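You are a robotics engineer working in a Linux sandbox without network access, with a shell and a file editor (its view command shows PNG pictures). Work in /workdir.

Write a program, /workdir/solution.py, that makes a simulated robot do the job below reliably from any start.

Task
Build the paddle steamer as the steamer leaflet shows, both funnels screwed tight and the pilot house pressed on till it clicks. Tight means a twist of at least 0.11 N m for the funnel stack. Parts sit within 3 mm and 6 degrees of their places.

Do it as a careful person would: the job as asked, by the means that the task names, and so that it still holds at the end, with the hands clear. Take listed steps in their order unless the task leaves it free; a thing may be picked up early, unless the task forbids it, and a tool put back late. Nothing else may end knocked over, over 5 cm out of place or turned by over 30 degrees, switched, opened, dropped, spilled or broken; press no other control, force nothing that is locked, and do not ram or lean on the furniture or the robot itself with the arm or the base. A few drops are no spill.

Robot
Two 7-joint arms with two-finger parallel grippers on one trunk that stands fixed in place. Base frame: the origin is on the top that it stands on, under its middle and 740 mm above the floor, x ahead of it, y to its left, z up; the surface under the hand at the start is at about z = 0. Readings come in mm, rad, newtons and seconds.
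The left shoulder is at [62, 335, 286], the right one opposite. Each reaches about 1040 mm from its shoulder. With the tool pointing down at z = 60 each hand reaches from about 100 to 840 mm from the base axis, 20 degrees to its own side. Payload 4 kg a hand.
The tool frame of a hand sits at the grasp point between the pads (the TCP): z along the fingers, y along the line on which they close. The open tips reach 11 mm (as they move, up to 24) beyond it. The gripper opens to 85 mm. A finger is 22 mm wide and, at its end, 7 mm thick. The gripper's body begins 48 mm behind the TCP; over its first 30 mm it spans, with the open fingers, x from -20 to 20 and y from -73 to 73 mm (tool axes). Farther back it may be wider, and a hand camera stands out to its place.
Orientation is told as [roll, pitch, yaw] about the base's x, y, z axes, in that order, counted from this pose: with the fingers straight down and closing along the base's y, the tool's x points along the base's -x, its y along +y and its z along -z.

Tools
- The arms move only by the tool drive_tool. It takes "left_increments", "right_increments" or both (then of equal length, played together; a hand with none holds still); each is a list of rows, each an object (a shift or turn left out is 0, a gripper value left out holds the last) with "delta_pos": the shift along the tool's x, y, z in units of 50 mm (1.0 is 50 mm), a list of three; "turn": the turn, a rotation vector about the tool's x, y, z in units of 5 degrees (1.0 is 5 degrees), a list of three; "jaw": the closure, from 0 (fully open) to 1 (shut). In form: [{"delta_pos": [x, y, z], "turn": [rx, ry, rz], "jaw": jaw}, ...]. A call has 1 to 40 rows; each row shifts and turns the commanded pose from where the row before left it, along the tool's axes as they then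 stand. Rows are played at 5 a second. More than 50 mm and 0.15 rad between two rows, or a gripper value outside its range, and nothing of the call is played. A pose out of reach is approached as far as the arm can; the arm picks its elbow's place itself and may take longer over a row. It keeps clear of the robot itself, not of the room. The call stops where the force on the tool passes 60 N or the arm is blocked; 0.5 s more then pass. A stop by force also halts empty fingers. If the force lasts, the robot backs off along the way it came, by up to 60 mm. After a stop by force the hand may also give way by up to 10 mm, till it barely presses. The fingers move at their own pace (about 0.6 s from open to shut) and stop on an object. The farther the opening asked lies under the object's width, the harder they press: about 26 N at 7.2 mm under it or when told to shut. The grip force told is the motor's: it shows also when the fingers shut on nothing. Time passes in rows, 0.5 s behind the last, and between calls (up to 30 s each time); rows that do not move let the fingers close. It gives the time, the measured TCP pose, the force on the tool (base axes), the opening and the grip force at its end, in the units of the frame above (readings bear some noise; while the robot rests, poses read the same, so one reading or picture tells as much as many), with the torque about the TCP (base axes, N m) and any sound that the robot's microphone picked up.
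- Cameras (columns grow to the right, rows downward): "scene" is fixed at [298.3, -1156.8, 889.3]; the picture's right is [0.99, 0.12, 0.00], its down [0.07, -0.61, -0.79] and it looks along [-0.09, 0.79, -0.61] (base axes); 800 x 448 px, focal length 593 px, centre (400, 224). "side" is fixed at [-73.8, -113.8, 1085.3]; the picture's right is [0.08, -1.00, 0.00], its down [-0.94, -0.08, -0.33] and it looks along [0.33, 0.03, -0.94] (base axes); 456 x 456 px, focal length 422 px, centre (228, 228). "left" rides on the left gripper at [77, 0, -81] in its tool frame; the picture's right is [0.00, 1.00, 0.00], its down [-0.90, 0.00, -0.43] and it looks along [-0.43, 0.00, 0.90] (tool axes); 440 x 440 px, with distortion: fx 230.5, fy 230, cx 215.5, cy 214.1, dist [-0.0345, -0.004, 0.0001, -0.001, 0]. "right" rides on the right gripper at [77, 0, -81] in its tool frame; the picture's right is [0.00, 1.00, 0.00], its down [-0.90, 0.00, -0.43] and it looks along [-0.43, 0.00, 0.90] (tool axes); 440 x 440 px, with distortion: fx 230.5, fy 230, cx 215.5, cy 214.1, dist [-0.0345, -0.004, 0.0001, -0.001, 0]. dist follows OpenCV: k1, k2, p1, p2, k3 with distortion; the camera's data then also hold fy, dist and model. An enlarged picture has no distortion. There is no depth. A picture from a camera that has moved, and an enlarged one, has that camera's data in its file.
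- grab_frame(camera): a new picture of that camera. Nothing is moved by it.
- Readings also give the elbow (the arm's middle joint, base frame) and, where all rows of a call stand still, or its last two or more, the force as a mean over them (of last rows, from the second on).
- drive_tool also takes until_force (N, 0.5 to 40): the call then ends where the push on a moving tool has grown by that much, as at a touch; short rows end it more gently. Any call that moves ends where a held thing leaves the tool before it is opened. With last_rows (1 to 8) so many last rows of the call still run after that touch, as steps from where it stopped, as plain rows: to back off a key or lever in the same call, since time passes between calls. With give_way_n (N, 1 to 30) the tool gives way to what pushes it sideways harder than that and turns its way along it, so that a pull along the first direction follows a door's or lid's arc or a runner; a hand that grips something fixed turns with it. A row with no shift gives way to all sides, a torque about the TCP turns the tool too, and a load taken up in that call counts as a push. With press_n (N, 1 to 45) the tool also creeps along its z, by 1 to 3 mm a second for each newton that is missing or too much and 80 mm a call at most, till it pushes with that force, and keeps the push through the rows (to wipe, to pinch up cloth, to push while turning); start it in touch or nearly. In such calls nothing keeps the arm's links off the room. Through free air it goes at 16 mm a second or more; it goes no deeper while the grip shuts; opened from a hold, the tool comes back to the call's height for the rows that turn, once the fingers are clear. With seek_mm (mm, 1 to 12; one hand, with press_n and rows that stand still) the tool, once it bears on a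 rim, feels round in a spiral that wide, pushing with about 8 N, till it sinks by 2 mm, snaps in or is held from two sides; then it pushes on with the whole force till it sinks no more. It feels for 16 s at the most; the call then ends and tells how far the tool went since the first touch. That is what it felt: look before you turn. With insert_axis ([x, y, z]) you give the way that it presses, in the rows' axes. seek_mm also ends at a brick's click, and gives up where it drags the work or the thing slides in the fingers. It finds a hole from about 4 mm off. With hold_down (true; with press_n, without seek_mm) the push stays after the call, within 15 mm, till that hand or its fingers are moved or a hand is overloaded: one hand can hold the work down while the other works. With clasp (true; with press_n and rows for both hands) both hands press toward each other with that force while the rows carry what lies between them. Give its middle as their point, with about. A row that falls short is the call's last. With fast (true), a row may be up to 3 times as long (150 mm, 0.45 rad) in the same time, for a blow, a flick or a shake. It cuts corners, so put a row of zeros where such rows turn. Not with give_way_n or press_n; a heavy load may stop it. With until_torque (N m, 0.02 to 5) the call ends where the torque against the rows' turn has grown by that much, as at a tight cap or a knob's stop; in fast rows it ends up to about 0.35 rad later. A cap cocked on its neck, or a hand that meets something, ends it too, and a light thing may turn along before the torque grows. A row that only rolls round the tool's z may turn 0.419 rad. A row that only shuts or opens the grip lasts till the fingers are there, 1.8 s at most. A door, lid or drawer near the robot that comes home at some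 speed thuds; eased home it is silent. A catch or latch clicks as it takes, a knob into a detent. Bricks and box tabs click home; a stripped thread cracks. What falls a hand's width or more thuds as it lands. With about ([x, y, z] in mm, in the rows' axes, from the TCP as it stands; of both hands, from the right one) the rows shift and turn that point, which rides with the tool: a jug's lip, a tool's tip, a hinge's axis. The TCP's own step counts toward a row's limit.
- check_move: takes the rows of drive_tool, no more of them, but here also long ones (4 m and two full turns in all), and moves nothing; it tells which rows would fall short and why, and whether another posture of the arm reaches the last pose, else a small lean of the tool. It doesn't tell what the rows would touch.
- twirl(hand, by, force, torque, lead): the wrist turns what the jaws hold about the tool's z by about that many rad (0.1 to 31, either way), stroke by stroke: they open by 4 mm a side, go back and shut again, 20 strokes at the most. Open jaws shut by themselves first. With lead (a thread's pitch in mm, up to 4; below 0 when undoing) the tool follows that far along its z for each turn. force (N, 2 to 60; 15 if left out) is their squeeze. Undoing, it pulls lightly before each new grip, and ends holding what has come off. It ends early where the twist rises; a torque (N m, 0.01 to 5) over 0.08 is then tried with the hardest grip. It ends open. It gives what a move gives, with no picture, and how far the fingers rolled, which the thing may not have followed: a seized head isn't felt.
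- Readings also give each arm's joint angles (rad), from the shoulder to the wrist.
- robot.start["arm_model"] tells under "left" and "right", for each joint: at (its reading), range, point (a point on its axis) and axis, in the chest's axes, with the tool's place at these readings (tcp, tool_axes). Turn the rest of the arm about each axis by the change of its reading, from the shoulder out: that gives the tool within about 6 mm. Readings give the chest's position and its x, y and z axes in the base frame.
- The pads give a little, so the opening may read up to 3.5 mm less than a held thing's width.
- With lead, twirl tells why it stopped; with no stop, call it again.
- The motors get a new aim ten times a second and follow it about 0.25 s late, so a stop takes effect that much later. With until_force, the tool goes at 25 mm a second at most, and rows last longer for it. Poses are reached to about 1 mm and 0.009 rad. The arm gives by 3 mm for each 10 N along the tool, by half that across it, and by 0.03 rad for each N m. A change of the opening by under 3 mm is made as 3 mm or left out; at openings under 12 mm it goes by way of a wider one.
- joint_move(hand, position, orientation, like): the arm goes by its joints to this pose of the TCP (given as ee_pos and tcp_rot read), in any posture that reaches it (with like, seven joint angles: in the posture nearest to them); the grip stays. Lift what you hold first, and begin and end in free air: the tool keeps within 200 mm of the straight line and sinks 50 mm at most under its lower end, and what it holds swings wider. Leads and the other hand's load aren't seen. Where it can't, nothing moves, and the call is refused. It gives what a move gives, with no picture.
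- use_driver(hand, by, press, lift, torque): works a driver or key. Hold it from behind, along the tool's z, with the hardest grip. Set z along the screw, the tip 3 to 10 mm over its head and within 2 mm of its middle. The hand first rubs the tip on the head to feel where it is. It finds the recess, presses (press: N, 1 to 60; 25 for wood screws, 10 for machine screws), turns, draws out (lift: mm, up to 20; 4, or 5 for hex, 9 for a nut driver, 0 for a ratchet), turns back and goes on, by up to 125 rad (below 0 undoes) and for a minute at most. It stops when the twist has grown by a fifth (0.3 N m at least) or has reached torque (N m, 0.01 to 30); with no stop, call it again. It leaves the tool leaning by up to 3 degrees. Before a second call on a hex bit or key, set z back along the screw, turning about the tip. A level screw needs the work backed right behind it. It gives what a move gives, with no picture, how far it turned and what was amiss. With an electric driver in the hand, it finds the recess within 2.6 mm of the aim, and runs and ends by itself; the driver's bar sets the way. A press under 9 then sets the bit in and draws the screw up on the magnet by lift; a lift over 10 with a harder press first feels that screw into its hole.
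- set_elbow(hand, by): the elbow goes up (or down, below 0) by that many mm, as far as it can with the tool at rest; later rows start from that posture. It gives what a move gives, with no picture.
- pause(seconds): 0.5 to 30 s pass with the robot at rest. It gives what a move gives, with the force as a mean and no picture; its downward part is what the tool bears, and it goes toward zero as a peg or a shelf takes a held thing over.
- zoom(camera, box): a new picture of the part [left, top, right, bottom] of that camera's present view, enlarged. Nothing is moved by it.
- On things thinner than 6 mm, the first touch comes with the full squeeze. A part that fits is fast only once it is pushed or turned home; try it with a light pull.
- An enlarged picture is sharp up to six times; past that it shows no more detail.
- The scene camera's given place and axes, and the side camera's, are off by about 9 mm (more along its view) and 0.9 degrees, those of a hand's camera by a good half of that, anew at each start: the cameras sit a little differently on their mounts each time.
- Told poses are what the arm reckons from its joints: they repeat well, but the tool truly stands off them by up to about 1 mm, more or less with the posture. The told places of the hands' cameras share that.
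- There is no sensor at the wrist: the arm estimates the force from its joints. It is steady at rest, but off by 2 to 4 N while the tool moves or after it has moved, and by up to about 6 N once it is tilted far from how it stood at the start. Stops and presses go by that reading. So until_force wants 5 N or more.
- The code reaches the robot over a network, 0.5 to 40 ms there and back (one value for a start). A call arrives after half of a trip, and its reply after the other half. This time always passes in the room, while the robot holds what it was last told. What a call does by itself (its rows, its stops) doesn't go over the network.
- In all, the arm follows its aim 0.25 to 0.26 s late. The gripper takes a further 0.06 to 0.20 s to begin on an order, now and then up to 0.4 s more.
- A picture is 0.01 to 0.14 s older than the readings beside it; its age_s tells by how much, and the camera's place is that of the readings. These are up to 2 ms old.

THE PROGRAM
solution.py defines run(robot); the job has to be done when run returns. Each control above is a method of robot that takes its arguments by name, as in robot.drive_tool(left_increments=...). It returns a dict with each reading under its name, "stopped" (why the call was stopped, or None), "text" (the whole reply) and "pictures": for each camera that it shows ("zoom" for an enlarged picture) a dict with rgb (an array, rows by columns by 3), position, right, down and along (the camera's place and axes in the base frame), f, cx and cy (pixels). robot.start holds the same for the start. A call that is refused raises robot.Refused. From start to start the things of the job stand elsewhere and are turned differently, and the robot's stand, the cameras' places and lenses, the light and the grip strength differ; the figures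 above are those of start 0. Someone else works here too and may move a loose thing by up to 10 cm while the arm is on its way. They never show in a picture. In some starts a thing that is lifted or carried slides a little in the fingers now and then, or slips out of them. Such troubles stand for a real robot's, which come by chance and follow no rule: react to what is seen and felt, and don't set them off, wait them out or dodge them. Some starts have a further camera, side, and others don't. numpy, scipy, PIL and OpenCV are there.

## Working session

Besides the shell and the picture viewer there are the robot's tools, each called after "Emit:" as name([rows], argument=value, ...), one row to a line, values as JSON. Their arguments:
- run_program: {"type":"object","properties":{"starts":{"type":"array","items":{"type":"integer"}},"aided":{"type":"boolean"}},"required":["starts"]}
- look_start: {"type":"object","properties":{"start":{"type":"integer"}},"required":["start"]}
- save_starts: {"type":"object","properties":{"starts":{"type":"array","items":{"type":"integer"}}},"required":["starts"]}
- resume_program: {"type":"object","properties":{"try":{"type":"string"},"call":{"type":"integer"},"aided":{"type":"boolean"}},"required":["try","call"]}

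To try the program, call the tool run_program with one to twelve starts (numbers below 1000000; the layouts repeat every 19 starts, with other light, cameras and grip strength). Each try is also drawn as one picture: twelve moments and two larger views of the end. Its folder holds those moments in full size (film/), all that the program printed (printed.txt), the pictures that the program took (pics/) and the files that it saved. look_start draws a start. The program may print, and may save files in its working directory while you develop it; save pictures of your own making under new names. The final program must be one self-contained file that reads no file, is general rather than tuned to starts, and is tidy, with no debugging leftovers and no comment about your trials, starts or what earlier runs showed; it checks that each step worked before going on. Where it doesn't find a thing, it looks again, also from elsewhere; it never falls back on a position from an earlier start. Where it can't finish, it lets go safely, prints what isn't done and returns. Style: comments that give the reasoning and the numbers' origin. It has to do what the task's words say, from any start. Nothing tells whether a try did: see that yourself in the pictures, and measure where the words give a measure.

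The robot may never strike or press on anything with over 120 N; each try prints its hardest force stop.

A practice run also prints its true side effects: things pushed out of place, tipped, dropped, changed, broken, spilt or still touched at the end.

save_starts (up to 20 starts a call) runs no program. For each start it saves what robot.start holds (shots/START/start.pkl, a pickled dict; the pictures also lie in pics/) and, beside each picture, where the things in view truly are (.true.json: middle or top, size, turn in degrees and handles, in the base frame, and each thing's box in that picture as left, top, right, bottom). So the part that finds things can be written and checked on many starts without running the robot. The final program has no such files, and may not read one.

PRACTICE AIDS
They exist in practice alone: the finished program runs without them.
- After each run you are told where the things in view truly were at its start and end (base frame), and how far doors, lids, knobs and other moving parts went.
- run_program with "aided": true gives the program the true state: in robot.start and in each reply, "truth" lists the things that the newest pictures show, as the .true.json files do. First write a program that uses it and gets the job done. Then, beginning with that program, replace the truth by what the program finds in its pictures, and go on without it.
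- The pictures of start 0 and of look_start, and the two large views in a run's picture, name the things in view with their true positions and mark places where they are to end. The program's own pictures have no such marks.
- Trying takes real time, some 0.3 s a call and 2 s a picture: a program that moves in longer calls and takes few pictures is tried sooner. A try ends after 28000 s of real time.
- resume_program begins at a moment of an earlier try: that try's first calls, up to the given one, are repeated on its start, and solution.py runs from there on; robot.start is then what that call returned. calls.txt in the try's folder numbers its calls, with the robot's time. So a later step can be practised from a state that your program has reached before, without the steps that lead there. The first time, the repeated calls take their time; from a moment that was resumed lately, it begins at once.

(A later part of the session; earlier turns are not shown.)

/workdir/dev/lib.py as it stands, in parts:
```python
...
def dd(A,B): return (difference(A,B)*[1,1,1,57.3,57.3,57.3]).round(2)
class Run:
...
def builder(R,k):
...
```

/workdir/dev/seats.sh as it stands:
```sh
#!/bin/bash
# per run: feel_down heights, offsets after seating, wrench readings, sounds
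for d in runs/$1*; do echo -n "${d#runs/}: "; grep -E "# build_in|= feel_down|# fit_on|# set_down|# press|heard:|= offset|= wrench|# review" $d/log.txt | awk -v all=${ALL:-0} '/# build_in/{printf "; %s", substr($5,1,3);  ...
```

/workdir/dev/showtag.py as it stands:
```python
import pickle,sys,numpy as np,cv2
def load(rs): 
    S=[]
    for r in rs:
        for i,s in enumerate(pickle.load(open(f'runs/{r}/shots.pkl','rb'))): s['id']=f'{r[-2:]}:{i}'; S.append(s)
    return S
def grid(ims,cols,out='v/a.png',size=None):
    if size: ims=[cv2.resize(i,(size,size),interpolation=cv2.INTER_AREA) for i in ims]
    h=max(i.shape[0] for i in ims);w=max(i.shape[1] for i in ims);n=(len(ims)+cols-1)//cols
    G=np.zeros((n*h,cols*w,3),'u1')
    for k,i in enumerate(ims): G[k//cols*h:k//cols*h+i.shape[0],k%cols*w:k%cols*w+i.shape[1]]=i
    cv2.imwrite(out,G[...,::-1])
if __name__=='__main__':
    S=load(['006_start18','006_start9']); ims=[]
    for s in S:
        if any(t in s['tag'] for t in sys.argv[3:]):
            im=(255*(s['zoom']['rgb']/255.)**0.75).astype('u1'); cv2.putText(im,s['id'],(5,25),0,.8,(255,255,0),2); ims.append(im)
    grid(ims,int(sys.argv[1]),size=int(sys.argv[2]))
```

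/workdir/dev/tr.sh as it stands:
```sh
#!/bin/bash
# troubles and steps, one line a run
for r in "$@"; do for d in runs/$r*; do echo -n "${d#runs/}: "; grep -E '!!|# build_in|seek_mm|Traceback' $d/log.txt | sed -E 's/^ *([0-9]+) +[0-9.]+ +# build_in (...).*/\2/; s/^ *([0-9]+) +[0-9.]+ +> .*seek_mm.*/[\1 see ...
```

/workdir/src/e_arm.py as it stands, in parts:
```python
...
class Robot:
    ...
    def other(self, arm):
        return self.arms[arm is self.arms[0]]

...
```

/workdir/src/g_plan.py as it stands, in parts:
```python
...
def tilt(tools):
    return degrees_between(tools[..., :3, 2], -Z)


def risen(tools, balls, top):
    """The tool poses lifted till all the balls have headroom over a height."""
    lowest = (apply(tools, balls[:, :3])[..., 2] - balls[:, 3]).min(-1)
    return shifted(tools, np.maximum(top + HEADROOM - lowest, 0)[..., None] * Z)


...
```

Emit:
run_program(starts=[57,58,59,60,61,62,66,67,69,72,73,75])

```text
start 57: the program ran to its end; ended at 1212 s after 711 calls; force stops 0; side effects: none; picture: runs/021_start57/film.png
truly, at the start (base frame, mm): steamer hull middle [313.0, -46.0, 54.0], turned -171.0 degrees; saloon block middle [179.0, 346.0, 24.0], turned -79.0 degrees; promenade deck middle [300.0, 271.0, 21.0], turned -93.0 degrees; berth block middle [211.0, -451.0, 22.0], turned -110.0 degrees; steamer roof middle [313.0, -361.0, 26.0], turned -95.0 degrees; paddle wheel middle [419.0, 279.0, 33.0], turned 34.0 degrees; toy barrel middle [330.0, 400.0, 24.0], turned -171.0 degrees; toy barrel middle [201.0, 228.0, 24.0], turned -26.0 degrees; toy flagstaff middle [328.0, -252.0, 44.0], turned -172.0 degrees; funnel stack middle [274.0, -229.0, 20.0], turned 165.0 degrees; funnel stack middle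 [436.0, -267.0, 21.0], turned 160.0 degrees; pilot house middle [346.0, -515.0, 14.0], turned -161.0 degrees; tower leaflet middle [604.0, -275.0, 133.0], turned -90.0 degrees; steamer leaflet middle [604.0, 185.0, 133.0], turned -90.0 degrees; fittings board middle [319.0, -357.0, 9.0], turned -95.0 degrees; long notched log middle [477.0, -751.0, 145.0], turned -90.0 degrees
truly, at the end (base frame, mm): steamer hull middle [315.0, -45.0, 54.0], turned -172.0 degrees; saloon block middle [321.0, -44.0, 39.0], turned -172.0 degrees; promenade deck middle [319.0, -44.0, 58.0], turned -172.0 degrees; berth block middle [323.0, -43.0, 75.0], turned -173.0 degrees; steamer roof middle [317.0, -44.0, 96.0], turned -173.0 degrees; paddle wheel middle [448.0, -26.0, 30.0], turned 7.0 degrees; toy barrel middle [208.0, -43.0, 33.0], turned 148.0 degrees; toy barrel middle [212.0, -74.0, 33.0], turned -21.0 degrees; toy flagstaff middle [180.0, -63.0, 59.0], turned -173.0 degrees; funnel stack middle [317.0, -44.0, 122.0], turned 95.0 degrees; funnel stack middle [368.0, -38.0, 122.0], turned 25.0 degrees; pilot house middle [271.0, -50.0, 111.0], turned -82.0 degrees

start 58: the program ran to its end; ended at 1143 s after 670 calls; force stops 0; side effects: none; picture: runs/021_start58/film.png
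truly, at the start (base frame, mm): steamer hull middle [267.0, 79.0, 54.0], turned -157.0 degrees; saloon block middle [211.0, 309.0, 24.0], turned -164.0 degrees; promenade deck middle [336.0, 375.0, 21.0], turned -89.0 degrees; berth block middle [175.0, -340.0, 20.0], turned -98.0 degrees; steamer roof middle [324.0, -290.0, 26.0], turned -94.0 degrees; paddle wheel middle [384.0, 605.0, 24.0], turned -106.0 degrees; toy barrel middle [416.0, 403.0, 24.0], turned 167.0 degrees; toy barrel middle [436.0, 354.0, 24.0], turned 99.0 degrees; toy flagstaff middle [375.0, -163.0, 44.0], turned -7.0 degrees; funnel stack middle [246.0, -399.0, 20.0], turned 154.0 degrees; funnel stack middle [250.0, -187.0, 21.0], turned -158.0 degrees; pilot house middle [369.0, -404.0, 24.0], turned 13.0 degrees; tower leaflet middle [604.0, -175.0, 133.0], turned -90.0 degrees; fittings board middle [329.0, -286.0, 9.0], turned -94.0 degrees; steamer leaflet middle [600.0, 309.0, 133.0], turned -91.0 degrees; long notched log middle [477.0, -650.0, 145.0], turned -90.0 degrees
truly, at the end (base frame, mm): steamer hull middle [267.0, 81.0, 54.0], turned -159.0 degrees; saloon block middle [273.0, 84.0, 39.0], turned -159.0 degrees; promenade deck middle [271.0, 82.0, 58.0], turned -159.0 degrees; berth block middle [275.0, 84.0, 75.0], turned -159.0 degrees; steamer roof middle [270.0, 82.0, 96.0], turned -159.0 degrees; paddle wheel middle [394.0, 130.0, 30.0], turned -159.0 degrees; toy barrel middle [175.0, 27.0, 33.0], turned 14.0 degrees; toy barrel middle [163.0, 57.0, 33.0], turned 20.0 degrees; toy flagstaff middle [141.0, 32.0, 59.0], turned -158.0 degrees; funnel stack middle [269.0, 82.0, 122.0], turned -73.0 degrees; funnel stack middle [318.0, 101.0, 122.0], turned -170.0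 degrees; pilot house middle [226.0, 65.0, 111.0], turned 112.0 degrees
truly, parts that move: mitre lock knob turns from 0 (shut) to 120 (open) degrees: -0 at the start, -0 to -0 on the way, -0 at the end; mitre gauge head turns from 0 (shut) to 60 (open) degrees: -0 at the start, -0 to -0 on the way, -0 at the end

start 59: the program ran to its end; ended at 1923 s after 844 calls; force stops 0; side effects: none; picture: runs/021_start59/film.png
truly, at the start (base frame, mm): steamer hull middle [266.0, 126.0, 54.0], turned 30.0 degrees; saloon block middle [180.0, 443.0, 24.0], turned -36.0 degrees; promenade deck middle [315.0, 426.0, 21.0], turned -90.0 degrees; berth block middle [191.0, -100.0, 22.0], turned 131.0 degrees; steamer roof middle [223.0, -223.0, 23.0], turned -5.0 degrees; paddle wheel middle [424.0, 550.0, 33.0], turned 46.0 degrees; toy barrel middle [385.0, 437.0, 24.0], turned -95.0 degrees; toy barrel middle [294.0, 541.0, 24.0], turned 129.0 degrees; toy flagstaff middle [279.0, -67.0, 44.0], turned 41.0 degrees; funnel stack middle [422.0, -151.0, 21.0], turned 161.0 degrees; funnel stack middle [330.0, -305.0, 21.0], turned 134.0 degrees; pilot house middle [362.0, -189.0, 24.0], turned -71.0 degrees; steamer leaflet middle [584.0, 386.0, 133.0], turned -90.0 degrees; tower leaflet middle [604.0, -75.0, 133.0], turned -90.0 degrees; fittings board middle [299.0, -184.0, 9.0], turned -90.0 degrees; deck board middle [320.0, 429.0, 9.0], turned -90.0 degrees
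truly, at the end (base frame, mm): steamer hull middle [268.0, 124.0, 54.0], turned 19.0 degrees; saloon block middle [261.0, 123.0, 39.0], turned 18.0 degrees; promenade deck middle [263.0, 123.0, 58.0], turned 18.0 degrees; berth block middle [260.0, 122.0, 75.0], turned 18.0 degrees; steamer roof middle [265.0, 123.0, 96.0], turned 18.0 degrees; paddle wheel middle [140.0, 81.0, 30.0], turned -161.0 degrees; toy barrel middle [373.0, 143.0, 33.0], turned -112.0 degrees; toy barrel middle [356.0, 218.0, 15.0], turned -65.0 degrees; toy flagstaff middle [396.0, 168.0, 59.0], turned 18.0 degrees; funnel stack middle [266.0, 124.0, 122.0], turned 61.0 degrees; funnel stack middle [216.0, 107.0, 122.0], turned 91.0 degrees; pilot house middle [310.0, 138.0, 111.0], turned 108.0 degrees
Stopped: the barrel could not be built in. Not built in: barrel.

start 60: the program ran to its end; ended at 956 s after 518 calls; force stops 0; side effects: boat flag is still touched; picture: runs/021_start60/film.png
truly, at the start (base frame, mm): steamer hull middle [265.0, -18.0, 54.0], turned -121.0 degrees; saloon block middle [195.0, 363.0, 24.0], turned 60.0 degrees; promenade deck middle [309.0, 300.0, 21.0], turned -85.0 degrees; berth block middle [180.0, -443.0, 22.0], turned -149.0 degrees; steamer roof middle [380.0, -333.0, 18.0], turned -94.0 degrees; paddle wheel middle [427.0, 344.0, 33.0], turned 40.0 degrees; toy barrel middle [409.0, 232.0, 24.0], turned 147.0 degrees; toy barrel middle [361.0, 338.0, 24.0], turned -174.0 degrees; toy flagstaff middle [229.0, -357.0, 44.0], turned 26.0 degrees; funnel stack middle [202.0, -262.0, 20.0], turned 162.0 degrees; funnel stack middle [459.0, -431.0, 19.0], turned -42.0 degrees; pilot house middle [276.0, -264.0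, 24.0], turned -56.0 degrees; tower leaflet middle [604.0, -275.0, 133.0], turned -90.0 degrees; fittings board middle [312.0, -373.0, 9.0], turned -89.0 degrees; steamer leaflet middle [595.0, 199.0, 133.0], turned -92.0 degrees; long notched log middle [407.0, -750.0, 145.0], turned -91.0 degrees
truly, at the end (base frame, mm): steamer hull middle [264.0, -20.0, 54.0], turned -123.0 degrees; saloon block middle [268.0, -15.0, 39.0], turned -123.0 degrees; promenade deck middle [266.0, -16.0, 58.0], turned -122.0 degrees; berth block middle [269.0, -13.0, 75.0], turned -123.0 degrees; steamer roof middle [266.0, -17.0, 96.0], turned -122.0 degrees; paddle wheel middle [337.0, 94.0, 30.0], turned 57.0 degrees; toy barrel middle [221.0, -118.0, 33.0], turned 136.0 degrees; toy barrel middle [194.0, -101.0, 33.0], turned 153.0 degrees; toy flagstaff middle [189.0, -133.0, 59.0], turned -104.0 degrees; funnel stack middle [293.0, 25.0, 122.0], turned -79.0 degrees; funnel stack middle [265.0, -19.0, 122.0], turned -2.0 degrees; pilot house middle [276.0, -264.0, 24.0], turned -56.0 degrees; fittings board middle [312.0, -373.0, 9.0], turned -89.0 degrees; tower leaflet middle [604.0, -275.0, 133.0], turned -90.0 degrees
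truly, parts that move: mitre lock knob turns from 0 (shut) to 120 (open) degrees: -0 at the start, -0 to -0 on the way, -0 at the end
Stopped: the flagstaff could not be built in. Not built in: flagstaff, pilot house.

start 61: the program ran to its end; ended at 1251 s after 622 calls; force stops 0; side effects: none; picture: runs/021_start61/film.png
truly, at the start (base frame, mm): steamer hull middle [308.0, 94.0, 54.0], turned 29.0 degrees; saloon block middle [178.0, 441.0, 24.0], turned 6.0 degrees; promenade deck middle [296.0, 468.0, 21.0], turned -86.0 degrees; berth block middle [265.0, -173.0, 22.0], turned 93.0 degrees; steamer roof middle [450.0, -273.0, 22.0], turned 98.0 degrees; paddle wheel middle [390.0, 556.0, 33.0], turned -86.0 degrees; toy barrel middle [269.0, 350.0, 24.0], turned -5.0 degrees; toy barrel middle [177.0, 354.0, 24.0], turned -72.0 degrees; toy flagstaff middle [332.0, -353.0, 35.0], turned -5.0 degrees; funnel stack middle [105.0, -91.0, 12.0], turned -174.0 degrees; funnel stack middle [253.0, -299.0, 21.0], turned 165.0 degrees; pilot house middle [415.0, -87.0, 24.0], turned -37.0 degrees; steamer leaflet middle [596.0, 329.0, 133.0], turned -91.0 degrees; tower leaflet middle [604.0, -125.0, 133.0], turned -90.0 degrees; fittings board middle [336.0, -194.0, 9.0], turned -92.0 degrees; deck board middle [301.0, 470.0, 9.0], turned -86.0 degrees
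truly, at the end (base frame, mm): steamer hull middle [305.0, 98.0, 54.0], turned 27.0 degrees; saloon block middle [299.0, 94.0, 39.0], turned 26.0 degrees; promenade deck middle [302.0, 96.0, 58.0], turned 27.0 degrees; berth block middle [298.0, 94.0, 75.0], turned 27.0 degrees; steamer roof middle [303.0, 96.0, 96.0], turned 27.0 degrees; paddle wheel middle [185.0, 36.0, 30.0], turned -153.0 degrees; toy barrel middle [484.0, 16.0, 11.0], turned -52.0 degrees; toy barrel middle [392.0, 160.0, 33.0], turned -39.0 degrees; toy flagstaff middle [311.0, -321.0, 10.0], turned 15.0 degrees; funnel stack middle [257.0, 73.0, 122.0], turned 44.0 degrees; funnel stack middle [303.0, 97.0, 122.0], turned 44.0 degrees; pilot house middle [415.0, -87.0, 24.0], turned -37.0 degrees
Stopped: the flagstaff could not be built in. Not built in: flagstaff, pilot house.

start 62: the program ran to its end; ended at 1111 s after 640 calls; force stops 0; side effects: none; picture: runs/021_start62/film.png
truly, at the start (base frame, mm): steamer hull middle [274.0, 35.0, 54.0], turned -158.0 degrees; saloon block middle [183.0, 325.0, 24.0], turned 72.0 degrees; promenade deck middle [316.0, 372.0, 21.0], turned -94.0 degrees; berth block middle [205.0, -252.0, 22.0], turned 150.0 degrees; steamer roof middle [312.0, -259.0, 26.0], turned -92.0 degrees; paddle wheel middle [422.0, 478.0, 33.0], turned -136.0 degrees; toy barrel middle [331.0, 247.0, 24.0], turned -85.0 degrees; toy barrel middle [491.0, 192.0, 11.0], turned -88.0 degrees; toy flagstaff middle [187.0, -158.0, 44.0], turned -139.0 degrees; funnel stack middle [458.0, -155.0, 20.0], turned 98.0 degrees; funnel stack middle [216.0, -350.0, 21.0], turned 119.0 degrees; pilot house middle [331.0, -95.0, 14.0], turned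 -171.0 degrees; tower leaflet middle [604.0, -175.0, 133.0], turned -90.0 degrees; steamer leaflet middle [604.0, 285.0, 133.0], turned -90.0 degrees; fittings board middle [317.0, -255.0, 9.0], turned -92.0 degrees; deck board middle [321.0, 374.0, 9.0], turned -94.0 degrees
truly, at the end (base frame, mm): steamer hull middle [277.0, 33.0, 54.0], turned -159.0 degrees; saloon block middle [283.0, 35.0, 39.0], turned -159.0 degrees; promenade deck middle [281.0, 34.0, 58.0], turned -159.0 degrees; berth block middle [284.0, 36.0, 75.0], turned -159.0 degrees; steamer roof middle [279.0, 34.0, 96.0], turned -159.0 degrees; paddle wheel middle [403.0, 81.0, 30.0], turned -159.0 degrees; toy barrel middle [183.0, -20.0, 33.0], turned -73.0 degrees; toy barrel middle [172.0, 9.0, 33.0], turned -157.0 degrees; toy flagstaff middle [150.0, -15.0, 59.0], turned -157.0 degrees; funnel stack middle [278.0, 34.0, 122.0], turned -169.0 degrees; funnel stack middle [327.0, 52.0, 122.0], turned 83.0 degrees; pilot house middle [235.0, 17.0, 111.0], turned -159.0 degrees

start 66: the program ran to its end; ended at 200 s after 113 calls; force stops 0; side effects: boat barrel is still touched; picture: runs/021_start66/film.png
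truly, at the start (base frame, mm): steamer hull middle [324.0, 146.0, 54.0], turned -148.0 degrees; saloon block middle [177.0, 514.0, 24.0], turned 17.0 degrees; promenade deck middle [313.0, 466.0, 21.0], turned -82.0 degrees; berth block middle [186.0, -127.0, 22.0], turned 2.0 degrees; steamer roof middle [308.0, -125.0, 26.0], turned 104.0 degrees; paddle wheel middle [397.0, 540.0, 33.0], turned 143.0 degrees; toy barrel middle [200.0, 422.0, 24.0], turned -40.0 degrees; toy barrel middle [371.0, 357.0, 24.0], turned 48.0 degrees; toy flagstaff middle [254.0, 6.0, 5.0], turned 168.0 degrees; funnel stack middle [267.0, -352.0, 12.0], turned 49.0 degrees; funnel stack middle [385.0, -156.0, 21.0], turned 179.0 degrees; pilot house middle [410.0, -331.0, 14.0], turned -8.0 degrees; tower leaflet middle [604.0, -75.0, 133.0], turned -90.0 degrees; steamer leaflet middle [604.0, 385.0, 133.0], turned -90.0 degrees; fittings board middle [325.0, -165.0, 9.0], turned -90.0 degrees; deck board middle [317.0, 469.0, 9.0], turned -82.0 degrees
truly, at the end (base frame, mm): steamer hull middle [323.0, 146.0, 54.0], turned -148.0 degrees; saloon block middle [177.0, 514.0, 24.0], turned 17.0 degrees; promenade deck middle [313.0, 466.0, 21.0], turned -82.0 degrees; berth block middle [186.0, -127.0, 22.0], turned 2.0 degrees; steamer roof middle [308.0, -125.0, 26.0], turned 104.0 degrees; paddle wheel middle [397.0, 540.0, 33.0], turned 143.0 degrees; toy barrel middle [241.0, 77.0, 33.0], turned -62.0 degrees; toy barrel middle [226.0, 105.0, 38.0], turned -83.0 degrees; toy flagstaff middle [254.0, 6.0, 5.0], turned 168.0 degrees; funnel stack middle [267.0, -352.0, 12.0], turned 49.0 degrees; funnel stack middle [385.0, -156.0, 21.0], turned 179.0 degrees; pilot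 house middle [410.0, -331.0, 14.0], turned -8.0 degrees; fittings board middle [325.0, -165.0, 9.0], turned -90.0 degrees; deck board middle [317.0, 469.0, 9.0], turned -82.0 degrees; tower leaflet middle [604.0, -75.0, 133.0], turned -90.0 degrees
Stopped: the barrel could not be built in. Not built in: barrel, paddle wheel, saloon block, promenade deck, berth block, roof, funnel, funnel, flagstaff, pilot house.

start 67: the program ran to its end; ended at 1297 s after 649 calls; force stops 0; side effects: none; picture: runs/021_start67/film.png
truly, at the start (base frame, mm): steamer hull middle [255.0, 72.0, 54.0], turned 19.0 degrees; saloon block middle [214.0, 461.0, 24.0], turned -44.0 degrees; promenade deck middle [331.0, 374.0, 21.0], turned -94.0 degrees; berth block middle [216.0, -279.0, 22.0], turned -89.0 degrees; steamer roof middle [295.0, -398.0, 19.0], turned -97.0 degrees; paddle wheel middle [452.0, 461.0, 33.0], turned -170.0 degrees; toy barrel middle [247.0, 332.0, 24.0], turned 68.0 degrees; toy barrel middle [386.0, 249.0, 24.0], turned -23.0 degrees; toy flagstaff middle [491.0, -260.0, 17.0], turned 100.0 degrees; funnel stack middle [415.0, -41.0, 12.0], turned 79.0 degrees; funnel stack middle [213.0, -172.0, 21.0], turned -11.0 degrees; pilot house middle [451.0, -208.0, 24.0], turned -29.0 degrees; tower leaflet middle [604.0, -175.0, 133.0], turned -90.0 degrees; fittings board middle [316.0, -278.0, 9.0], turned -89.0 degrees; steamer leaflet middle [604.0, 285.0, 133.0], turned -90.0 degrees; deck board middle [336.0, 376.0, 9.0], turned -94.0 degrees
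truly, at the end (base frame, mm): steamer hull middle [258.0, 76.0, 54.0], turned 13.0 degrees; saloon block middle [250.0, 74.0, 39.0], turned 13.0 degrees; promenade deck middle [253.0, 74.0, 58.0], turned 13.0 degrees; berth block middle [250.0, 74.0, 75.0], turned 13.0 degrees; steamer roof middle [255.0, 75.0, 96.0], turned 13.0 degrees; paddle wheel middle [126.0, 45.0, 30.0], turned -167.0 degrees; toy barrel middle [364.0, 84.0, 33.0], turned 22.0 degrees; toy barrel middle [357.0, 115.0, 33.0], turned -29.0 degrees; toy flagstaff middle [491.0, -260.0, 17.0], turned 100.0 degrees; funnel stack middle [256.0, 75.0, 122.0], turned -2.0 degrees; funnel stack middle [205.0, 63.0, 122.0], turned -166.0 degrees; pilot house middle [361.0, -180.0, 24.0], turned -30.0 degrees
Stopped: the flagstaff could not be built in. Not built in: flagstaff, pilot house.

start 69: the program ran to its end; ended at 922 s after 518 calls; force stops 0; side effects: boat flag is still touched; picture: runs/021_start69/film.png
truly, at the start (base frame, mm): steamer hull middle [300.0, -44.0, 54.0], turned -86.0 degrees; saloon block middle [187.0, 208.0, 24.0], turned 159.0 degrees; promenade deck middle [308.0, 276.0, 21.0], turned -92.0 degrees; berth block middle [220.0, -453.0, 22.0], turned 113.0 degrees; steamer roof middle [362.0, -344.0, 23.0], turned -3.0 degrees; paddle wheel middle [486.0, 263.0, 24.0], turned 0.0 degrees; toy barrel middle [332.0, 155.0, 24.0], turned 92.0 degrees; toy barrel middle [219.0, 292.0, 24.0], turned -93.0 degrees; toy flagstaff middle [183.0, -283.0, 44.0], turned -144.0 degrees; funnel stack middle [233.0, -259.0, 21.0], turned -68.0 degrees; funnel stack middle [318.0, -482.0, 21.0], turned 12.0 degrees; pilot house middle [378.0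, -525.0, 14.0], turned 125.0 degrees; steamer leaflet middle [604.0, 185.0, 133.0], turned -90.0 degrees; long notched log middle [407.0, -750.0, 145.0], turned -91.0 degrees; long notched log middle [442.0, -750.0, 145.0], turned -90.0 degrees; long notched log middle [372.0, -749.0, 145.0], turned -91.0 degrees
truly, at the end (base frame, mm): steamer hull middle [297.0, -46.0, 54.0], turned -94.0 degrees; saloon block middle [297.0, -39.0, 39.0], turned -93.0 degrees; promenade deck middle [297.0, -42.0, 58.0], turned -94.0 degrees; berth block middle [297.0, -38.0, 75.0], turned -94.0 degrees; steamer roof middle [297.0, -44.0, 96.0], turned -93.0 degrees; paddle wheel middle [306.0, 89.0, 30.0], turned -94.0 degrees; toy barrel middle [274.0, -151.0, 33.0], turned 80.0 degrees; toy barrel middle [307.0, -153.0, 33.0], turned -41.0 degrees; toy flagstaff middle [184.0, -284.0, 209.0], turned -144.0 degrees; funnel stack middle [300.0, 8.0, 122.0], turned 44.0 degrees; funnel stack middle [297.0, -44.0, 122.0], turned 6.0 degrees; pilot house middle [378.0, -525.0, 14.0], turned 125.0 degrees; fittings board middle [309.0, -365.0, 9.0], turned -89.0 degrees; tower leaflet middle [604.0, -275.0, 133.0], turned -90.0 degrees
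Stopped: the flagstaff could not be built in. Not built in: flagstaff, pilot house.

start 72: the program ran to its end; ended at 967 s after 571 calls; force stops 0; side effects: none; picture: runs/021_start72/film.png
truly, at the start (base frame, mm): steamer hull middle [302.0, 165.0, 54.0], turned 32.0 degrees; saloon block middle [174.0, 492.0, 24.0], turned 145.0 degrees; promenade deck middle [310.0, 510.0, 21.0], turned -90.0 degrees; berth block middle [179.0, -188.0, 22.0], turned -70.0 degrees; steamer roof middle [331.0, -304.0, 20.0], turned -98.0 degrees; paddle wheel middle [411.0, 592.0, 33.0], turned -90.0 degrees; toy barrel middle [381.0, 467.0, 24.0], turned 101.0 degrees; toy barrel middle [390.0, 415.0, 24.0], turned -99.0 degrees; toy flagstaff middle [446.0, -196.0, 44.0], turned 31.0 degrees; funnel stack middle [277.0, -103.0, 21.0], turned -112.0 degrees; funnel stack middle [474.0, -304.0, 17.0], turned -22.0 degrees; pilot house middle [254.0, -174.0, 24.0], turned -24.0 degrees; steamer leaflet middle [584.0, 456.0, 133.0], turned -92.0 degrees; tower leaflet middle [604.0, -75.0, 133.0], turned -90.0 degrees; fittings board middle [319.0, -203.0, 9.0], turned -91.0 degrees; deck board middle [315.0, 512.0, 9.0], turned -90.0 degrees
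truly, at the end (base frame, mm): steamer hull middle [301.0, 162.0, 54.0], turned 29.0 degrees; saloon block middle [295.0, 159.0, 39.0], turned 29.0 degrees; promenade deck middle [297.0, 160.0, 58.0], turned 29.0 degrees; berth block middle [294.0, 158.0, 75.0], turned 29.0 degrees; steamer roof middle [299.0, 161.0, 96.0], turned 29.0 degrees; paddle wheel middle [183.0, 97.0, 30.0], turned -151.0 degrees; toy barrel middle [401.0, 201.0, 33.0], turned 56.0 degrees; toy barrel middle [386.0, 228.0, 33.0], turned -110.0 degrees; toy flagstaff middle [419.0, 228.0, 59.0], turned 30.0 degrees; funnel stack middle [254.0, 136.0, 122.0], turned -13.0 degrees; funnel stack middle [299.0, 161.0, 122.0], turned -7.0 degrees; pilot house middle [340.0, 184.0, 111.0], turned 119.0 degrees
truly, parts that move: mitre lock knob turns from 0 (shut) to 120 (open) degrees: -0 at the start, -0 to -0 on the way, -0 at the end; mitre gauge head turns from 0 (shut) to 60 (open) degrees: -0 at the start, -0 to -0 on the way, -0 at the end

start 73: the program ran to its end; ended at 1131 s after 658 calls; force stops 0; side effects: boat flag is still touched; picture: runs/021_start73/film.png
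truly, at the start (base frame, mm): steamer hull middle [288.0, 149.0, 54.0], turned 28.0 degrees; saloon block middle [181.0, 462.0, 24.0], turned 17.0 degrees; promenade deck middle [320.0, 458.0, 21.0], turned -90.0 degrees; berth block middle [179.0, -185.0, 22.0], turned -3.0 degrees; steamer roof middle [294.0, -26.0, 18.0], turned 18.0 degrees; paddle wheel middle [460.0, 550.0, 33.0], turned 167.0 degrees; toy barrel middle [452.0, 463.0, 24.0], turned -57.0 degrees; toy barrel middle [257.0, 372.0, 24.0], turned -42.0 degrees; toy flagstaff middle [356.0, -310.0, 35.0], turned 41.0 degrees; funnel stack middle [266.0, -158.0, 21.0], turned -98.0 degrees; funnel stack middle [371.0, -250.0, 21.0], turned -49.0 degrees; pilot house middle [452.0, -69.0, 24.0], turned -178.0 degrees; steamer leaflet middle [604.0, 385.0, 133.0], turned -90.0 degrees; deck board middle [325.0, 460.0, 9.0], turned -90.0 degrees; tower leaflet middle [604.0, -75.0, 133.0], turned -90.0 degrees; fittings board middle [317.0, -151.0, 9.0], turned -88.0 degrees
truly, at the end (base frame, mm): steamer hull middle [289.0, 154.0, 54.0], turned 15.0 degrees; saloon block middle [282.0, 153.0, 39.0], turned 15.0 degrees; promenade deck middle [285.0, 153.0, 58.0], turned 15.0 degrees; berth block middle [281.0, 152.0, 75.0], turned 15.0 degrees; steamer roof middle [286.0, 154.0, 96.0], turned 15.0 degrees; paddle wheel middle [158.0, 119.0, 30.0], turned 15.0 degrees; toy barrel middle [396.0, 167.0, 33.0], turned -72.0 degrees; toy barrel middle [387.0, 197.0, 33.0], turned -91.0 degrees; toy flagstaff middle [424.0, 189.0, 62.0], turned 20.0 degrees; funnel stack middle [237.0, 140.0, 122.0], turned 18.0 degrees; funnel stack middle [287.0, 154.0, 122.0], turned -146.0 degrees; pilot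 house middle [452.0, -69.0, 24.0], turned -178.0 degrees; steamer leaflet middle [604.0, 385.0, 133.0], turned -90.0 degrees; deck board middle [325.0, 460.0, 9.0], turned -90.0 degrees; tower leaflet middle [604.0, -75.0, 133.0], turned -90.0 degrees; fittings board middle [317.0, -151.0, 9.0], turned -88.0 degrees
truly, parts that move: mitre gauge head turns from 0 (shut) to 60 (open) degrees: -0 at the start, -0 to -0 on the way, -0 at the end
Stopped: the flagstaff could not be built in. Not built in: flagstaff, pilot house.

start 75: the program ran to its end; ended at 1368 s after 771 calls; force stops 0; side effects: none; picture: runs/021_start75/film.png
truly, at the start (base frame, mm): steamer hull middle [275.0, 140.0, 54.0], turned -29.0 degrees; saloon block middle [216.0, 595.0, 24.0], turned 157.0 degrees; promenade deck middle [326.0, 493.0, 21.0], turned -97.0 degrees; berth block middle [210.0, -285.0, 22.0], turned 64.0 degrees; steamer roof middle [323.0, -279.0, 23.0], turned -68.0 degrees; paddle wheel middle [439.0, 539.0, 33.0], turned -12.0 degrees; toy barrel middle [220.0, 361.0, 11.0], turned 173.0 degrees; toy barrel middle [491.0, 379.0, 11.0], turned -87.0 degrees; toy flagstaff middle [287.0, -97.0, 44.0], turned 23.0 degrees; funnel stack middle [266.0, -153.0, 21.0], turned -136.0 degrees; funnel stack middle [222.0, -92.0, 21.0], turned 34.0 degrees; pilot house middle [360.0, -90.0, 24.0], turned -26.0 degrees; steamer leaflet middle [604.0, 385.0, 133.0], turned -90.0 degrees; tower leaflet middle [604.0, -75.0, 133.0], turned -90.0 degrees; fittings board middle [327.0, -201.0, 9.0], turned -93.0 degrees; deck board middle [331.0, 495.0, 9.0], turned -97.0 degrees
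truly, at the end (base frame, mm): steamer hull middle [254.0, 135.0, 54.0], turned -42.0 degrees; saloon block middle [249.0, 139.0, 39.0], turned -42.0 degrees; promenade deck middle [250.0, 138.0, 58.0], turned -42.0 degrees; berth block middle [248.0, 140.0, 75.0], turned -42.0 degrees; steamer roof middle [251.0, 137.0, 96.0], turned -43.0 degrees; paddle wheel middle [153.0, 224.0, 30.0], turned -42.0 degrees; toy barrel middle [344.0, 76.0, 33.0], turned -94.0 degrees; toy barrel middle [323.0, 52.0, 33.0], turned -153.0 degrees; toy flagstaff middle [355.0, 45.0, 59.0], turned -44.0 degrees; funnel stack middle [253.0, 136.0, 122.0], turned 34.0 degrees; funnel stack middle [214.0, 171.0, 122.0], turned 170.0 degrees; pilot house middle [286.0, 105.0, 111.0], turned -43.0 degrees
truly, parts that move: mitre lock knob turns from 0 (shut) to 120 (open) degrees: -0 at the start, -0 to -0 on the way, -0 at the end
```

```bash
cd /workdir && W=1000 bash dev/tr.sh 021
```

```text
021_start57: BAR [62 reach: barrel is not where it was s0] BAR WHE SAL DEC BER ROO FUN [406 reach: funnel is not where it was s1] FUN FLA HOU 

021_start58: BAR BAR WHE SAL DEC BER ROO [309 pick_up: roof slipped out of the fingers s0] FUN FUN FLA HOU 

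021_start59: BAR BAR WHE SAL DEC BER ROO FUN FUN FLA [507 seek] [510 fit_on: flagstaff stuck over its seat s0] [529 seek] HOU BAR [711 plan: there is no room to take hold of the barrel s1] [721 plan: there is no room to take hold of the barrel s2] [731 plan: there is no room to take hold of the barrel s3] [741 plan: there is no room to take hold of the barrel s4] [751 plan: there is no room to take hold of the barrel s5] [761 plan: there is no room to take hold of the barrel s6] [771 plan: there is no room to take hold of the barrel s7] [781 plan: there is no room to take hold of the barrel s8] [791 plan: there is no room to take hold of the barrel s9] [801 plan: there is no room to take hold of the barrel s10] [811 plan: there is no room to take hold of the barrel s11] [821 plan: there is no room to take hold of the barrel s12] [831 plan: there is no room to take hold of the barrel s13] [841 plan: there is no room to take hold of the barrel s14] [841 build_in: barrel could not be built in s15] 

021_start60: BAR BAR WHE SAL DEC BER ROO FUN FUN FLA [518 fit_on: flagstaff stuck over its seat s0] [518 fit_on: left arm can't get there s1] [518 set_down: there is no free place for the flagstaff s2] [518 set_down: there is no free place for the flagstaff s3] [518 set_down: there is no free place for the flagstaff s4] [518 set_down: there is no free place for the flagstaff s5] [518 set_down: there is no free place for the flagstaff s6] [518 set_down: there is no free place for the flagstaff s7] [518 set_down: there is no free place for the flagstaff s8] [518 set_down: there is no free place for the flagstaff s9] [518 set_down: there is no free place for the flagstaff s10] [518 set_down: there is no free place for the flagstaff s11] [518 set_down: there is no free place for the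 flagstaff s12] [518 set_down: there is no free place for the flagstaff s13] [518 build_in: flagstaff could not be built in s14] [518 set_down: there is no free place for the flagstaff s15] [518 set_down: there is no free pl

021_start61: BAR [69 fit_on: left arm can't get there s0] BAR WHE [154 fit_on: paddle wheel slipped out of the fingers s1] SAL [209 fit_on: saloon block slipped out of the fingers s2] [245 seek] DEC BER ROO FUN FUN FLA [567 pick_up: flagstaff slipped out of the fingers s3] [573 plan: there is no room to take hold of the flagstaff s4] [577 plan: there is no room to take hold of the flagstaff s5] [581 plan: there is no room to take hold of the flagstaff s6] [585 plan: there is no room to take hold of the flagstaff s7] [589 plan: there is no room to take hold of the flagstaff s8] [593 plan: there is no room to take hold of the flagstaff s9] [597 plan: there is no room to take hold of the flagstaff s10] [601 plan: there is no room to take hold of the flagstaff s11] [605 plan: there is no room to take hold of the flagstaff s12] [609 plan: there is no room to take hold of the flagstaff s13] [613 plan: there is no room to take hold of the flagstaff s14] [617 plan: there is no room to take hold of the flag

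021_start62: BAR BAR WHE SAL DEC BER ROO FUN FUN FLA HOU 

021_start66: BAR BAR [113 fit_on: left hand met something on its way down s0] [113 fit_on: left arm can't get there s1] [113 set_down: there is no free place for the barrel s2] [113 set_down: there is no free place for the barrel s3] [113 set_down: there is no free place for the barrel s4] [113 set_down: there is no free place for the barrel s5] [113 set_down: there is no free place for the barrel s6] [113 set_down: there is no free place for the barrel s7] [113 set_down: there is no free place for the barrel s8] [113 set_down: there is no free place for the barrel s9] [113 set_down: there is no free place for the barrel s10] [113 set_down: there is no free place for the barrel s11] [113 set_down: there is no free place for the barrel s12] [113 set_down: there is no free place for the barrel s13] [113 build_in: barrel could not be built in s14] [113 set_down: there is no free place for the barrel s15] [113 set_down: there is no free place for the barrel s16] [113 set_down: there is no free place fo

021_start67: BAR BAR WHE [161 plan: there is no room to take hold of the paddle wheel s0] SAL DEC BER ROO FUN FUN FLA [520 plan: there is no room to take hold of the flagstaff s1] [531 plan: there is no room to take hold of the flagstaff s2] [540 plan: there is no room to take hold of the flagstaff s3] [549 plan: there is no room to take hold of the flagstaff s4] [574 plan: there is no room to take hold of the flagstaff s5] [582 plan: there is no room to take hold of the flagstaff s6] [587 plan: there is no room to take hold of the flagstaff s7] [591 plan: there is no room to take hold of the flagstaff s8] [595 plan: there is no room to take hold of the flagstaff s9] [603 plan: there is no room to take hold of the flagstaff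 s10] [612 plan: there is no room to take hold of the flagstaff s11] [637 plan: there is no room to take hold of the flagstaff s12] [646 plan: there is no room to take hold of the flagstaff s13] [646 build_in: flagstaff could not be built in s14] 

021_start69: BAR [85 seek] BAR WHE [154 reach: paddle wheel is not where it was s0] SAL DEC BER ROO FUN FUN FLA [518 set_down: there is no free place for the flagstaff s1] [518 fit_on: left arm can't get there s2] [518 set_down: there is no free place for the flagstaff s3] [518 set_down: there is no free place for the flagstaff s4] [518 set_down: there is no free place for the flagstaff s5] [518 set_down: there is no free place for the flagstaff s6] [518 set_down: there is no free place for the flagstaff s7] [518 set_down: there is no free place for the flagstaff s8] [518 set_down: there is no free place for the flagstaff s9] [518 set_down: there is no free place for the flagstaff s10] [518 set_down: there is no free place for the flagstaff s11] [518 set_down: there is no free place for the flagstaff s12] [518 set_down: there is no free place for the flagstaff s13] [518 set_down: there is no free place for the flagstaff s14] [518 build_in: flagstaff could not be built in s15] [518 set_down: there i

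021_start72: BAR BAR WHE SAL DEC BER ROO FUN FUN FLA HOU [544 seek] 

021_start73: BAR [67 reach: barrel is not where it was s0] BAR WHE [149 pick_up: paddle wheel slipped out of the fingers s1] SAL DEC BER ROO FUN FUN FLA [658 fit_on: flagstaff stuck over its seat s2] [658 fit_on: left arm can't get there s3] [658 set_down: there is no free place for the flagstaff s4] [658 set_down: there is no free place for the flagstaff s5] [658 set_down: there is no free place for the flagstaff s6] [658 set_down: there is no free place for the flagstaff s7] [658 set_down: there is no free place for the flagstaff s8] [658 set_down: there is no free place for the flagstaff s9] [658 set_down: there is no free place for the flagstaff s10] [658 set_down: there is no free place for the flagstaff s11] [658 set_down: there is no free place for the flagstaff s12] [658 build_in: flagstaff could not be built in s13] [658 set_down: there is no free place for the flagstaff s14] [658 set_down: there is no free place for the flagstaff s15] [658 set_down: there is no free place for the flagstaf

021_start75: BAR [62 reach: barrel lies otherwise than was thought s0] BAR WHE [227 seek] SAL DEC BER [338 pick_up: berth block slipped out of the fingers s1] [359 fit_on: berth block slipped out of the fingers s2] ROO FUN [507 fit_on: funnel is held off the wrist's axis s3] [532 side_look: hull is not where it was s4] FUN FLA HOU 
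```

```bash
cd /workdir && W=520 bash dev/seats.sh 021; cat dev/lg.sh
```

```text
021_start57: ; BAR; BAR; WHE; SAL; DEC; BER; ROO; FUN set 3.1 fit 9.3 w0.08 w0.15 w0.10 w0.14 w0.13 w0.15 (0.4 0.2 0.1 0.0); FUN set 3.0 fit 9.2 w0.17 w0.17 (0.3 0.7 0.3 0.0); FLA fit -1.1 (0.3 -0.9 0.2 0.8); HOU set 3.2 set 0.3 fit -0.2 (1.0 -0.7 2.1 0.8) press 1.2 [snap] (0.7 -1.2 2.1 0.6); REV (1.3 0.8 0.1 0.3) (0.5 -0.3 0.5 0.0) (0.3 -0.2 0.3 0.0) (0.3 -0.4 0.1 1.2)

021_start58: ; BAR; BAR; WHE; SAL; DEC; BER; ROO; FUN set 2.8 fit 9.1 w0.11 w0.20 (0.7 0.7 0.4 0.0); FUN set 2.9 set 3.6 fit 8.8 w0.25 (0.1 0.6 0.1 0.0); FLA fit -2.1 (0.3 -0.6 0.3 12.2) fit -0.6 (0.5 -0.3 0.2 0.4); HOU fit -1.0 (0.9 0.1 1.8 0.3) press 1.7 [snap] (0.8 -1.1 2.1 0.7); REV (0.8 0.3 0.4 0.0) (0.7 0.7 0.2 0.0) (1.0 1.1 0.6 0.0) (0.4 -0.5 0.1 0.3)

021_start59: ; BAR; BAR; WHE; SAL; DEC; BER; ROO; FUN set 4.0 fit 9.7 w0.15 w0.19 (0.2 0.1 0.3 0.0); FUN set 3.6 fit 9.2 w0.28 (0.4 0.1 0.3 0.0); FLA fit 12.4 1.3 fit 11.5 1.3 (0.6 -2.1 0.6 4.9) fit -0.8 (0.3 -0.4 0.4 0.2); HOU fit 4.0 [thud] set 3.7 fit -0.7 (0.6 -0.4 1.3 0.2) press 0.6 [snap] (0.6 -2.3 1.3 0.3); REV (0.2 -0.3 0.3 0.1) (0.0 0.0 0.0 0.0); BAR

021_start60: ; BAR; BAR; WHE; SAL; DEC; BER; ROO; FUN set 3.2 fit 9.4 w0.10 w0.22 (0.5 0.2 0.6 0.0); FUN set 3.3 set 3.4 fit 9.1 w0.17 w0.16 (0.4 0.1 0.2 0.0); FLA fit -4.0 fit set set set set set set set set set set set set set set set

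021_start61: ; BAR; BAR; WHE; SAL [thud /]; DEC; BER; ROO; FUN set 3.4 set 3.2 fit 9.5 w0.14 w0.12 w0.15 w0.16 (0.4 0.4 0.3 0.0); FUN set 2.8 fit 9.1 w0.20 (0.3 0.6 0.2 0.0); FLA [thud]

021_start62: ; BAR; BAR; WHE; SAL; DEC; BER; ROO; FUN set 2.0 fit 8.9 w0.10 w0.33 (0.4 0.7 0.1 0.0); FUN set 3.7 fit 9.6 w0.18 w0.18 (0.7 0.6 0.2 0.0); FLA fit -0.1 (0.3 -0.6 0.1 1.9); HOU set 3.5 set -0.2 fit 4.3 (0.7 -1.2 2.1 0.2) press 2.0 [snap] (0.6 -1.2 1.9 0.2); REV (0.7 0.3 0.2 0.2) (0.6 0.2 0.5 0.0) (0.1 0.3 0.5 0.0) (0.1 -0.2 0.1 1.4)

021_start66: ; BAR; BAR

021_start67: ; BAR; BAR; WHE; SAL; DEC; BER; ROO; FUN set 2.3 set 3.0 fit 9.2 w0.19 w0.19 (0.3 0.4 0.2 0.0); FUN set 3.1 fit 9.0 w0.16 w0.18 (0.7 0.4 0.2 0.0); FLA set 1.3

021_start69: ; BAR; BAR; WHE; SAL; DEC; BER; ROO; FUN set 3.1 fit 9.2 w0.14 w0.24 (0.8 0.4 0.0 0.0); FUN set 3.2 fit 9.2 w0.30 (0.3 0.3 0.2 0.0); FLA set fit set set set set set set set set set set set set set set set

021_start72: ; BAR; BAR; WHE; SAL; DEC; BER; ROO; FUN set 3.1 fit 9.6 w0.15 w0.22 (0.4 0.6 0.3 0.0); FUN set 3.5 fit 9.0 w0.16 w0.13 w0.26 (0.3 0.5 0.2 0.0); FLA fit -0.9 (0.3 -0.7 0.4 0.8); HOU fit 7.8 [snap /] -0.3 (1.9 -1.5 0.7 0.3); REV (0.9 -0.6 0.3 0.0) (0.6 0.8 0.9 0.0) (0.2 0.5 0.2 0.0) (0.2 -0.1 0.3 0.2)

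021_start73: ; BAR; BAR; WHE; SAL; DEC; BER; ROO; FUN set 3.9 fit 9.6 w0.14 w0.17 (0.3 0.3 0.2 0.0); FUN set 3.2 set 3.6 fit 10.3 w0.22 (0.6 0.4 0.2 0.0); FLA fit -0.7 (0.2 -0.8 0.4 4.9) fit -0.4 (0.3 -0.5 0.3 4.2) fit 1.7 (0.4 -0.7 0.4 9.0) fit 1.0 fit set set set set set set set set set set set set

021_start75: ; BAR; BAR; WHE; SAL; DEC; BER [thud /]; ROO; FUN set 2.7 fit 9.5 set 3.7 fit fit 9.5 w0.11 w0.12 w0.31 (0.5 0.6 0.3 0.0); FUN set 3.0 set 3.4 fit 8.8 w0.20 (0.1 0.3 0.2 0.0); FLA fit 0.1 (0.2 -0.0 0.7 2.0); HOU fit -0.1 (1.6 -0.4 1.5 0.9) press 0.8 [snap] (1.5 -0.4 0.5 1.2); REV (0.4 0.8 0.1 0.0) (0.6 0.4 0.5 0.0) (0.8 0.5 0.8 0.0) (0.1 -0.9 0.1 2.4)

#!/bin/bash
# lg.sh run from to [width]: log lines by call number, without inner fits and joint moves
grep -v '~' runs/$1/log.txt | awk -v a=$2 -v b=$3 '$1>=a && $1<=b' | grep -v '> joint.* | *$' | sed -E 's/ M\[[^]]*\]//; s/ +/ /g; s/\[ /[/g; s/ \]/]/g; s/ \| *$//; s/ cpu0//; s/zyz\[0. 0. 0.\]//; s/\{.until_force.: ([0-9]+).0\}/u\1/; s/STOP stopped in row ([0-9]+): the force on the tool changed by as much as was asked[^|]*/TOUCH\1/' | cut -c1-${4:-200}
```

```bash
cd /workdir && bash dev/lg.sh 021_start60 500 518 170 | head -48; echo; bash dev/lg.sh 021_start66 105 113 170 | head -20
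```

```text
 502 935.9 # side_look left HULL@[265. -20. 54.]
 506 939.0 e1424 fit HULL v246-247 span6 moved[-1.49 -0.72 0.43 0.04 -0.04 0.09] share 0.82 merit 1.28 2:0.96 7:0.99 8:0.81 9:0.51
 508 942.9 = side_look .. cpu1
 509 942.9 e1426+9 grip FLAGSTAFF change [-0.64 -4.22 -5.65 2.37 -2.7 0.49] share 0.59 best 0.71
 511 942.9 e1436 fit HULL v246-250 span4 moved[-0.06 0.42 0.54 0.06 -0.03 0.03] share 0.78 merit 1.24 2:0.97 5:0.90 7:0.98 9:0.45
 512 950.6 > drive l 30 u12 [188.7 -143.5 72.5] tilt14 gap13.9/26 F[0.4 2.2 0.] err[0.6 -0.95 -1.35]
 513 950.6 e1439+9 grip FLAGSTAFF change [0.09 0.05 -0.57 -0.8 -1.42 0.32] share 0.67 best 0.73
 515 950.6 e1449 fit HULL v246-253 span4 moved[-0.33 -0.15 0.67 0.04 -0.01 0.04] share 0.79 merit 1.24 2:0.96 5:0.63 7:0.98 8:0.84 9:0.45
 516 952.8 > drive l 2 u12 [188.5 -144.2 68.6] tilt15 gap13.9/26 F[0.2 1.2 0.2] err[-0.02 -0.89 -1.76]
 516 952.8 # feel_down left [188.5 -143.3 57.4] zyz[120.1 164.9 -177.1] 10
 517 956.5 > drive l 16 u8 [188.9 -144.9 53.4] tilt15 gap13.9/26 F[0.1 2.7 2.2] err[0.38 -1.59 -1.96]
 517 956.5 = feel_down -3.96
 518 956.5 e1452+9 grip FLAGSTAFF change [6.25 0.28 -18.12 -2.79 12.43 0.68] share 0.61 best 0.80
 518 956.5 !! fit_on Trouble the flagstaff stuck over its seat s0
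 518 956.5 # fit_on left [144. 0. 24.] 
 518 956.5 !! fit_on NoWay the left arm can't get there s1
 518 956.5 # set_down left
 518 956.5 !! set_down Trouble there is no free place for the flagstaff s2
 518 956.5 # set_down left
 518 956.5 !! set_down Trouble there is no free place for the flagstaff s3
 518 956.5 # set_down left
 518 956.5 !! set_down Trouble there is no free place for the flagstaff s4
 518 956.5 # set_down left
 518 956.5 !! set_down Trouble there is no free place for the flagstaff s5
 518 956.5 # set_down left
 518 956.5 !! set_down Trouble there is no free place for the flagstaff s6
 518 956.5 # set_down left
 518 956.5 !! set_down Trouble there is no free place for the flagstaff s7
 518 956.5 # set_down left
 518 956.5 !! set_down Trouble there is no free place for the flagstaff s8
 518 956.5 # set_down left
 518 956.5 !! set_down Trouble there is no free place for the flagstaff s9
 518 956.5 # set_down left
 518 956.5 !! set_down Trouble there is no free place for the flagstaff s10
 518 956.5 # set_down left
 518 956.5 !! set_down Trouble there is no free place for the flagstaff s11
 518 956.5 # set_down left
 518 956.5 !! set_down Trouble there is no free place for the flagstaff s12
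 518 956.5 # set_down left
 518 956.5 !! set_down Trouble there is no free place for the flagstaff s13
 518 956.5 !! build_in Trouble the flagstaff could not be built in s14
 518 956.5 # clear_away
 518 956.5 # set_down left
 518 956.5 !! set_down Trouble there is no free place for the flagstaff s15
 518 956.5 # set_down left
 518 956.5 !! set_down Trouble there is no free place for the flagstaff s16
 518 956.5 # set_down left
 518 956.5 !! set_down Trouble there is no free place for the flagstaff s17

 107 189.6 e679 fit HULL v57-58 span6 moved[0.74 -0.25 0.12 -0.11 -0.04 0.1] share 0.90 merit 1.38 2:0.99 4:0.86
 108 191.1 = side_look ..
 109 191.1 e681+9 grip BARREL change [12.45 -0.4 -22.25 1.5 -22.21 0.64] share 0.54 best 0.73
 111 191.1 e691 fit HULL v57-61 span4 moved[-0.04 -0.04 0.13 -0.11 -0.05 -0.02] share 0.91 merit 1.39 2:0.98 4:0.82
 112 198.5 > drive l 31 u12 [232.7 96. 55.1] tilt37 gap22.4/40 F[0.3 -2.9 0.1] err[-0.9 -0.1 17.86] STOP stopped in row 30 (left hand): the force on the tool changed by a
 113 199.9 > drive l 5 u12 [234.1 96.3 54.] tilt37 gap22.4/39 F[1.5 -1.9 2.2] err[0.5 0.2 16.76] STOP stopped in row 4 (left hand): the force on the tool changed by as mu
 113 199.9 !! fit_on Trouble the left hand met something on its way down s0
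 113 199.9 # fit_on left [106. -16. 33.5] 
 113 199.9 !! fit_on NoWay the left arm can't get there s1
 113 199.9 # set_down left
 113 199.9 !! set_down Trouble there is no free place for the barrel s2
 113 199.9 # set_down left
 113 199.9 !! set_down Trouble there is no free place for the barrel s3
 113 199.9 # set_down left
 113 199.9 !! set_down Trouble there is no free place for the barrel s4
 113 199.9 # set_down left
 113 199.9 !! set_down Trouble there is no free place for the barrel s5
 113 199.9 # set_down left
 113 199.9 !! set_down Trouble there is no free place for the barrel s6
 113 199.9 # set_down left
```

```bash
cd /workdir && cat > /tmp/a.py <<'E'
import sys; sys.path.insert(0,'/workdir/dev')
from lib import *
for name,k in (('021_start60',1),('021_start66',1),('021_start69',1),('021_start73',3)):
    R=Run(name); b=builder(R,k); a=next(a for a in b.arms if a.held); o=b.other(a)
    print(name,a.name,'top',b.top,'tool',a.tool[:3,3],tilt(a.tool),'q',a.joints,'other',o.joints,o.tool[:3,3])
    print(' grip',a.grip[:3,3],a.grip[:3,2],'aim-tool',dd(a.aim,a.tool), 'high',risen(a.aim,a.balls,b.top)[:3,3])
E
python3 /tmp/a.py
```

```text
021_start60 left top 149.74621826830565 tool [ 188.9 -144.9   53.4] 14.905623019085278 q [ 1.01  0.96 -0.51  1.35  0.36  1.19  2.69] other [-0.   -0.5   0.01  1.1  -0.01  1.5   0.01] [ 302.  -328.7  758.1]
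 grip [-0.4  -1.18 14.14] [ 0.05 -0.06 -1.  ] aim-tool [0. 0. 0. 0. 0. 0.] high [ 188.9  -144.9   203.86]
021_start66 left top 108.39015131637959 tool [234.1  96.3  54. ] 37.20085235507068 q [ 0.47  0.97 -0.67  1.73  0.38  1.28  2.56] other [-0.  -0.5 -0.   1.1  0.   1.5 -0. ] [ 302.1 -328.8  758.8]
 grip [12.22 -0.59 -0.79] [ 0.61  0.04 -0.79] aim-tool [0. 0. 0. 0. 0. 0.] high [234.1   96.3  162.54]
021_start69 left top 149.06570987011298 tool [ 181.  -287.   202.7] 15.014164736041252 q [ 1.25  0.84 -0.    0.95 -0.27  1.35 -1.55] other [ 0.  -0.5  0.   1.1  0.   1.5 -0. ] [ 302.8 -328.9  758.6]
 grip [ 9.12 -0.13 19.18] [-0.35  0.01 -0.94] aim-tool [-0.56 -0.15  0.4   0.18 -0.03 -0.13] high [ 180.44 -287.15  203.1 ]
021_start73 left top 149.95627594424835 tool [429.4 191.9  56. ] 3.210607140348255 q [ 0.32  0.61 -0.03  1.96 -0.    0.62 -0.35] other [ 0.   -0.5   0.    1.1   0.    1.49  0.  ] [ 303.2 -329.1  758.2]
 grip [ 3.44  1.76 21.08] [ 0.2   0.   -0.98] aim-tool [0. 0. 0. 0. 0. 0.] high [429.4  191.9  202.54]
```

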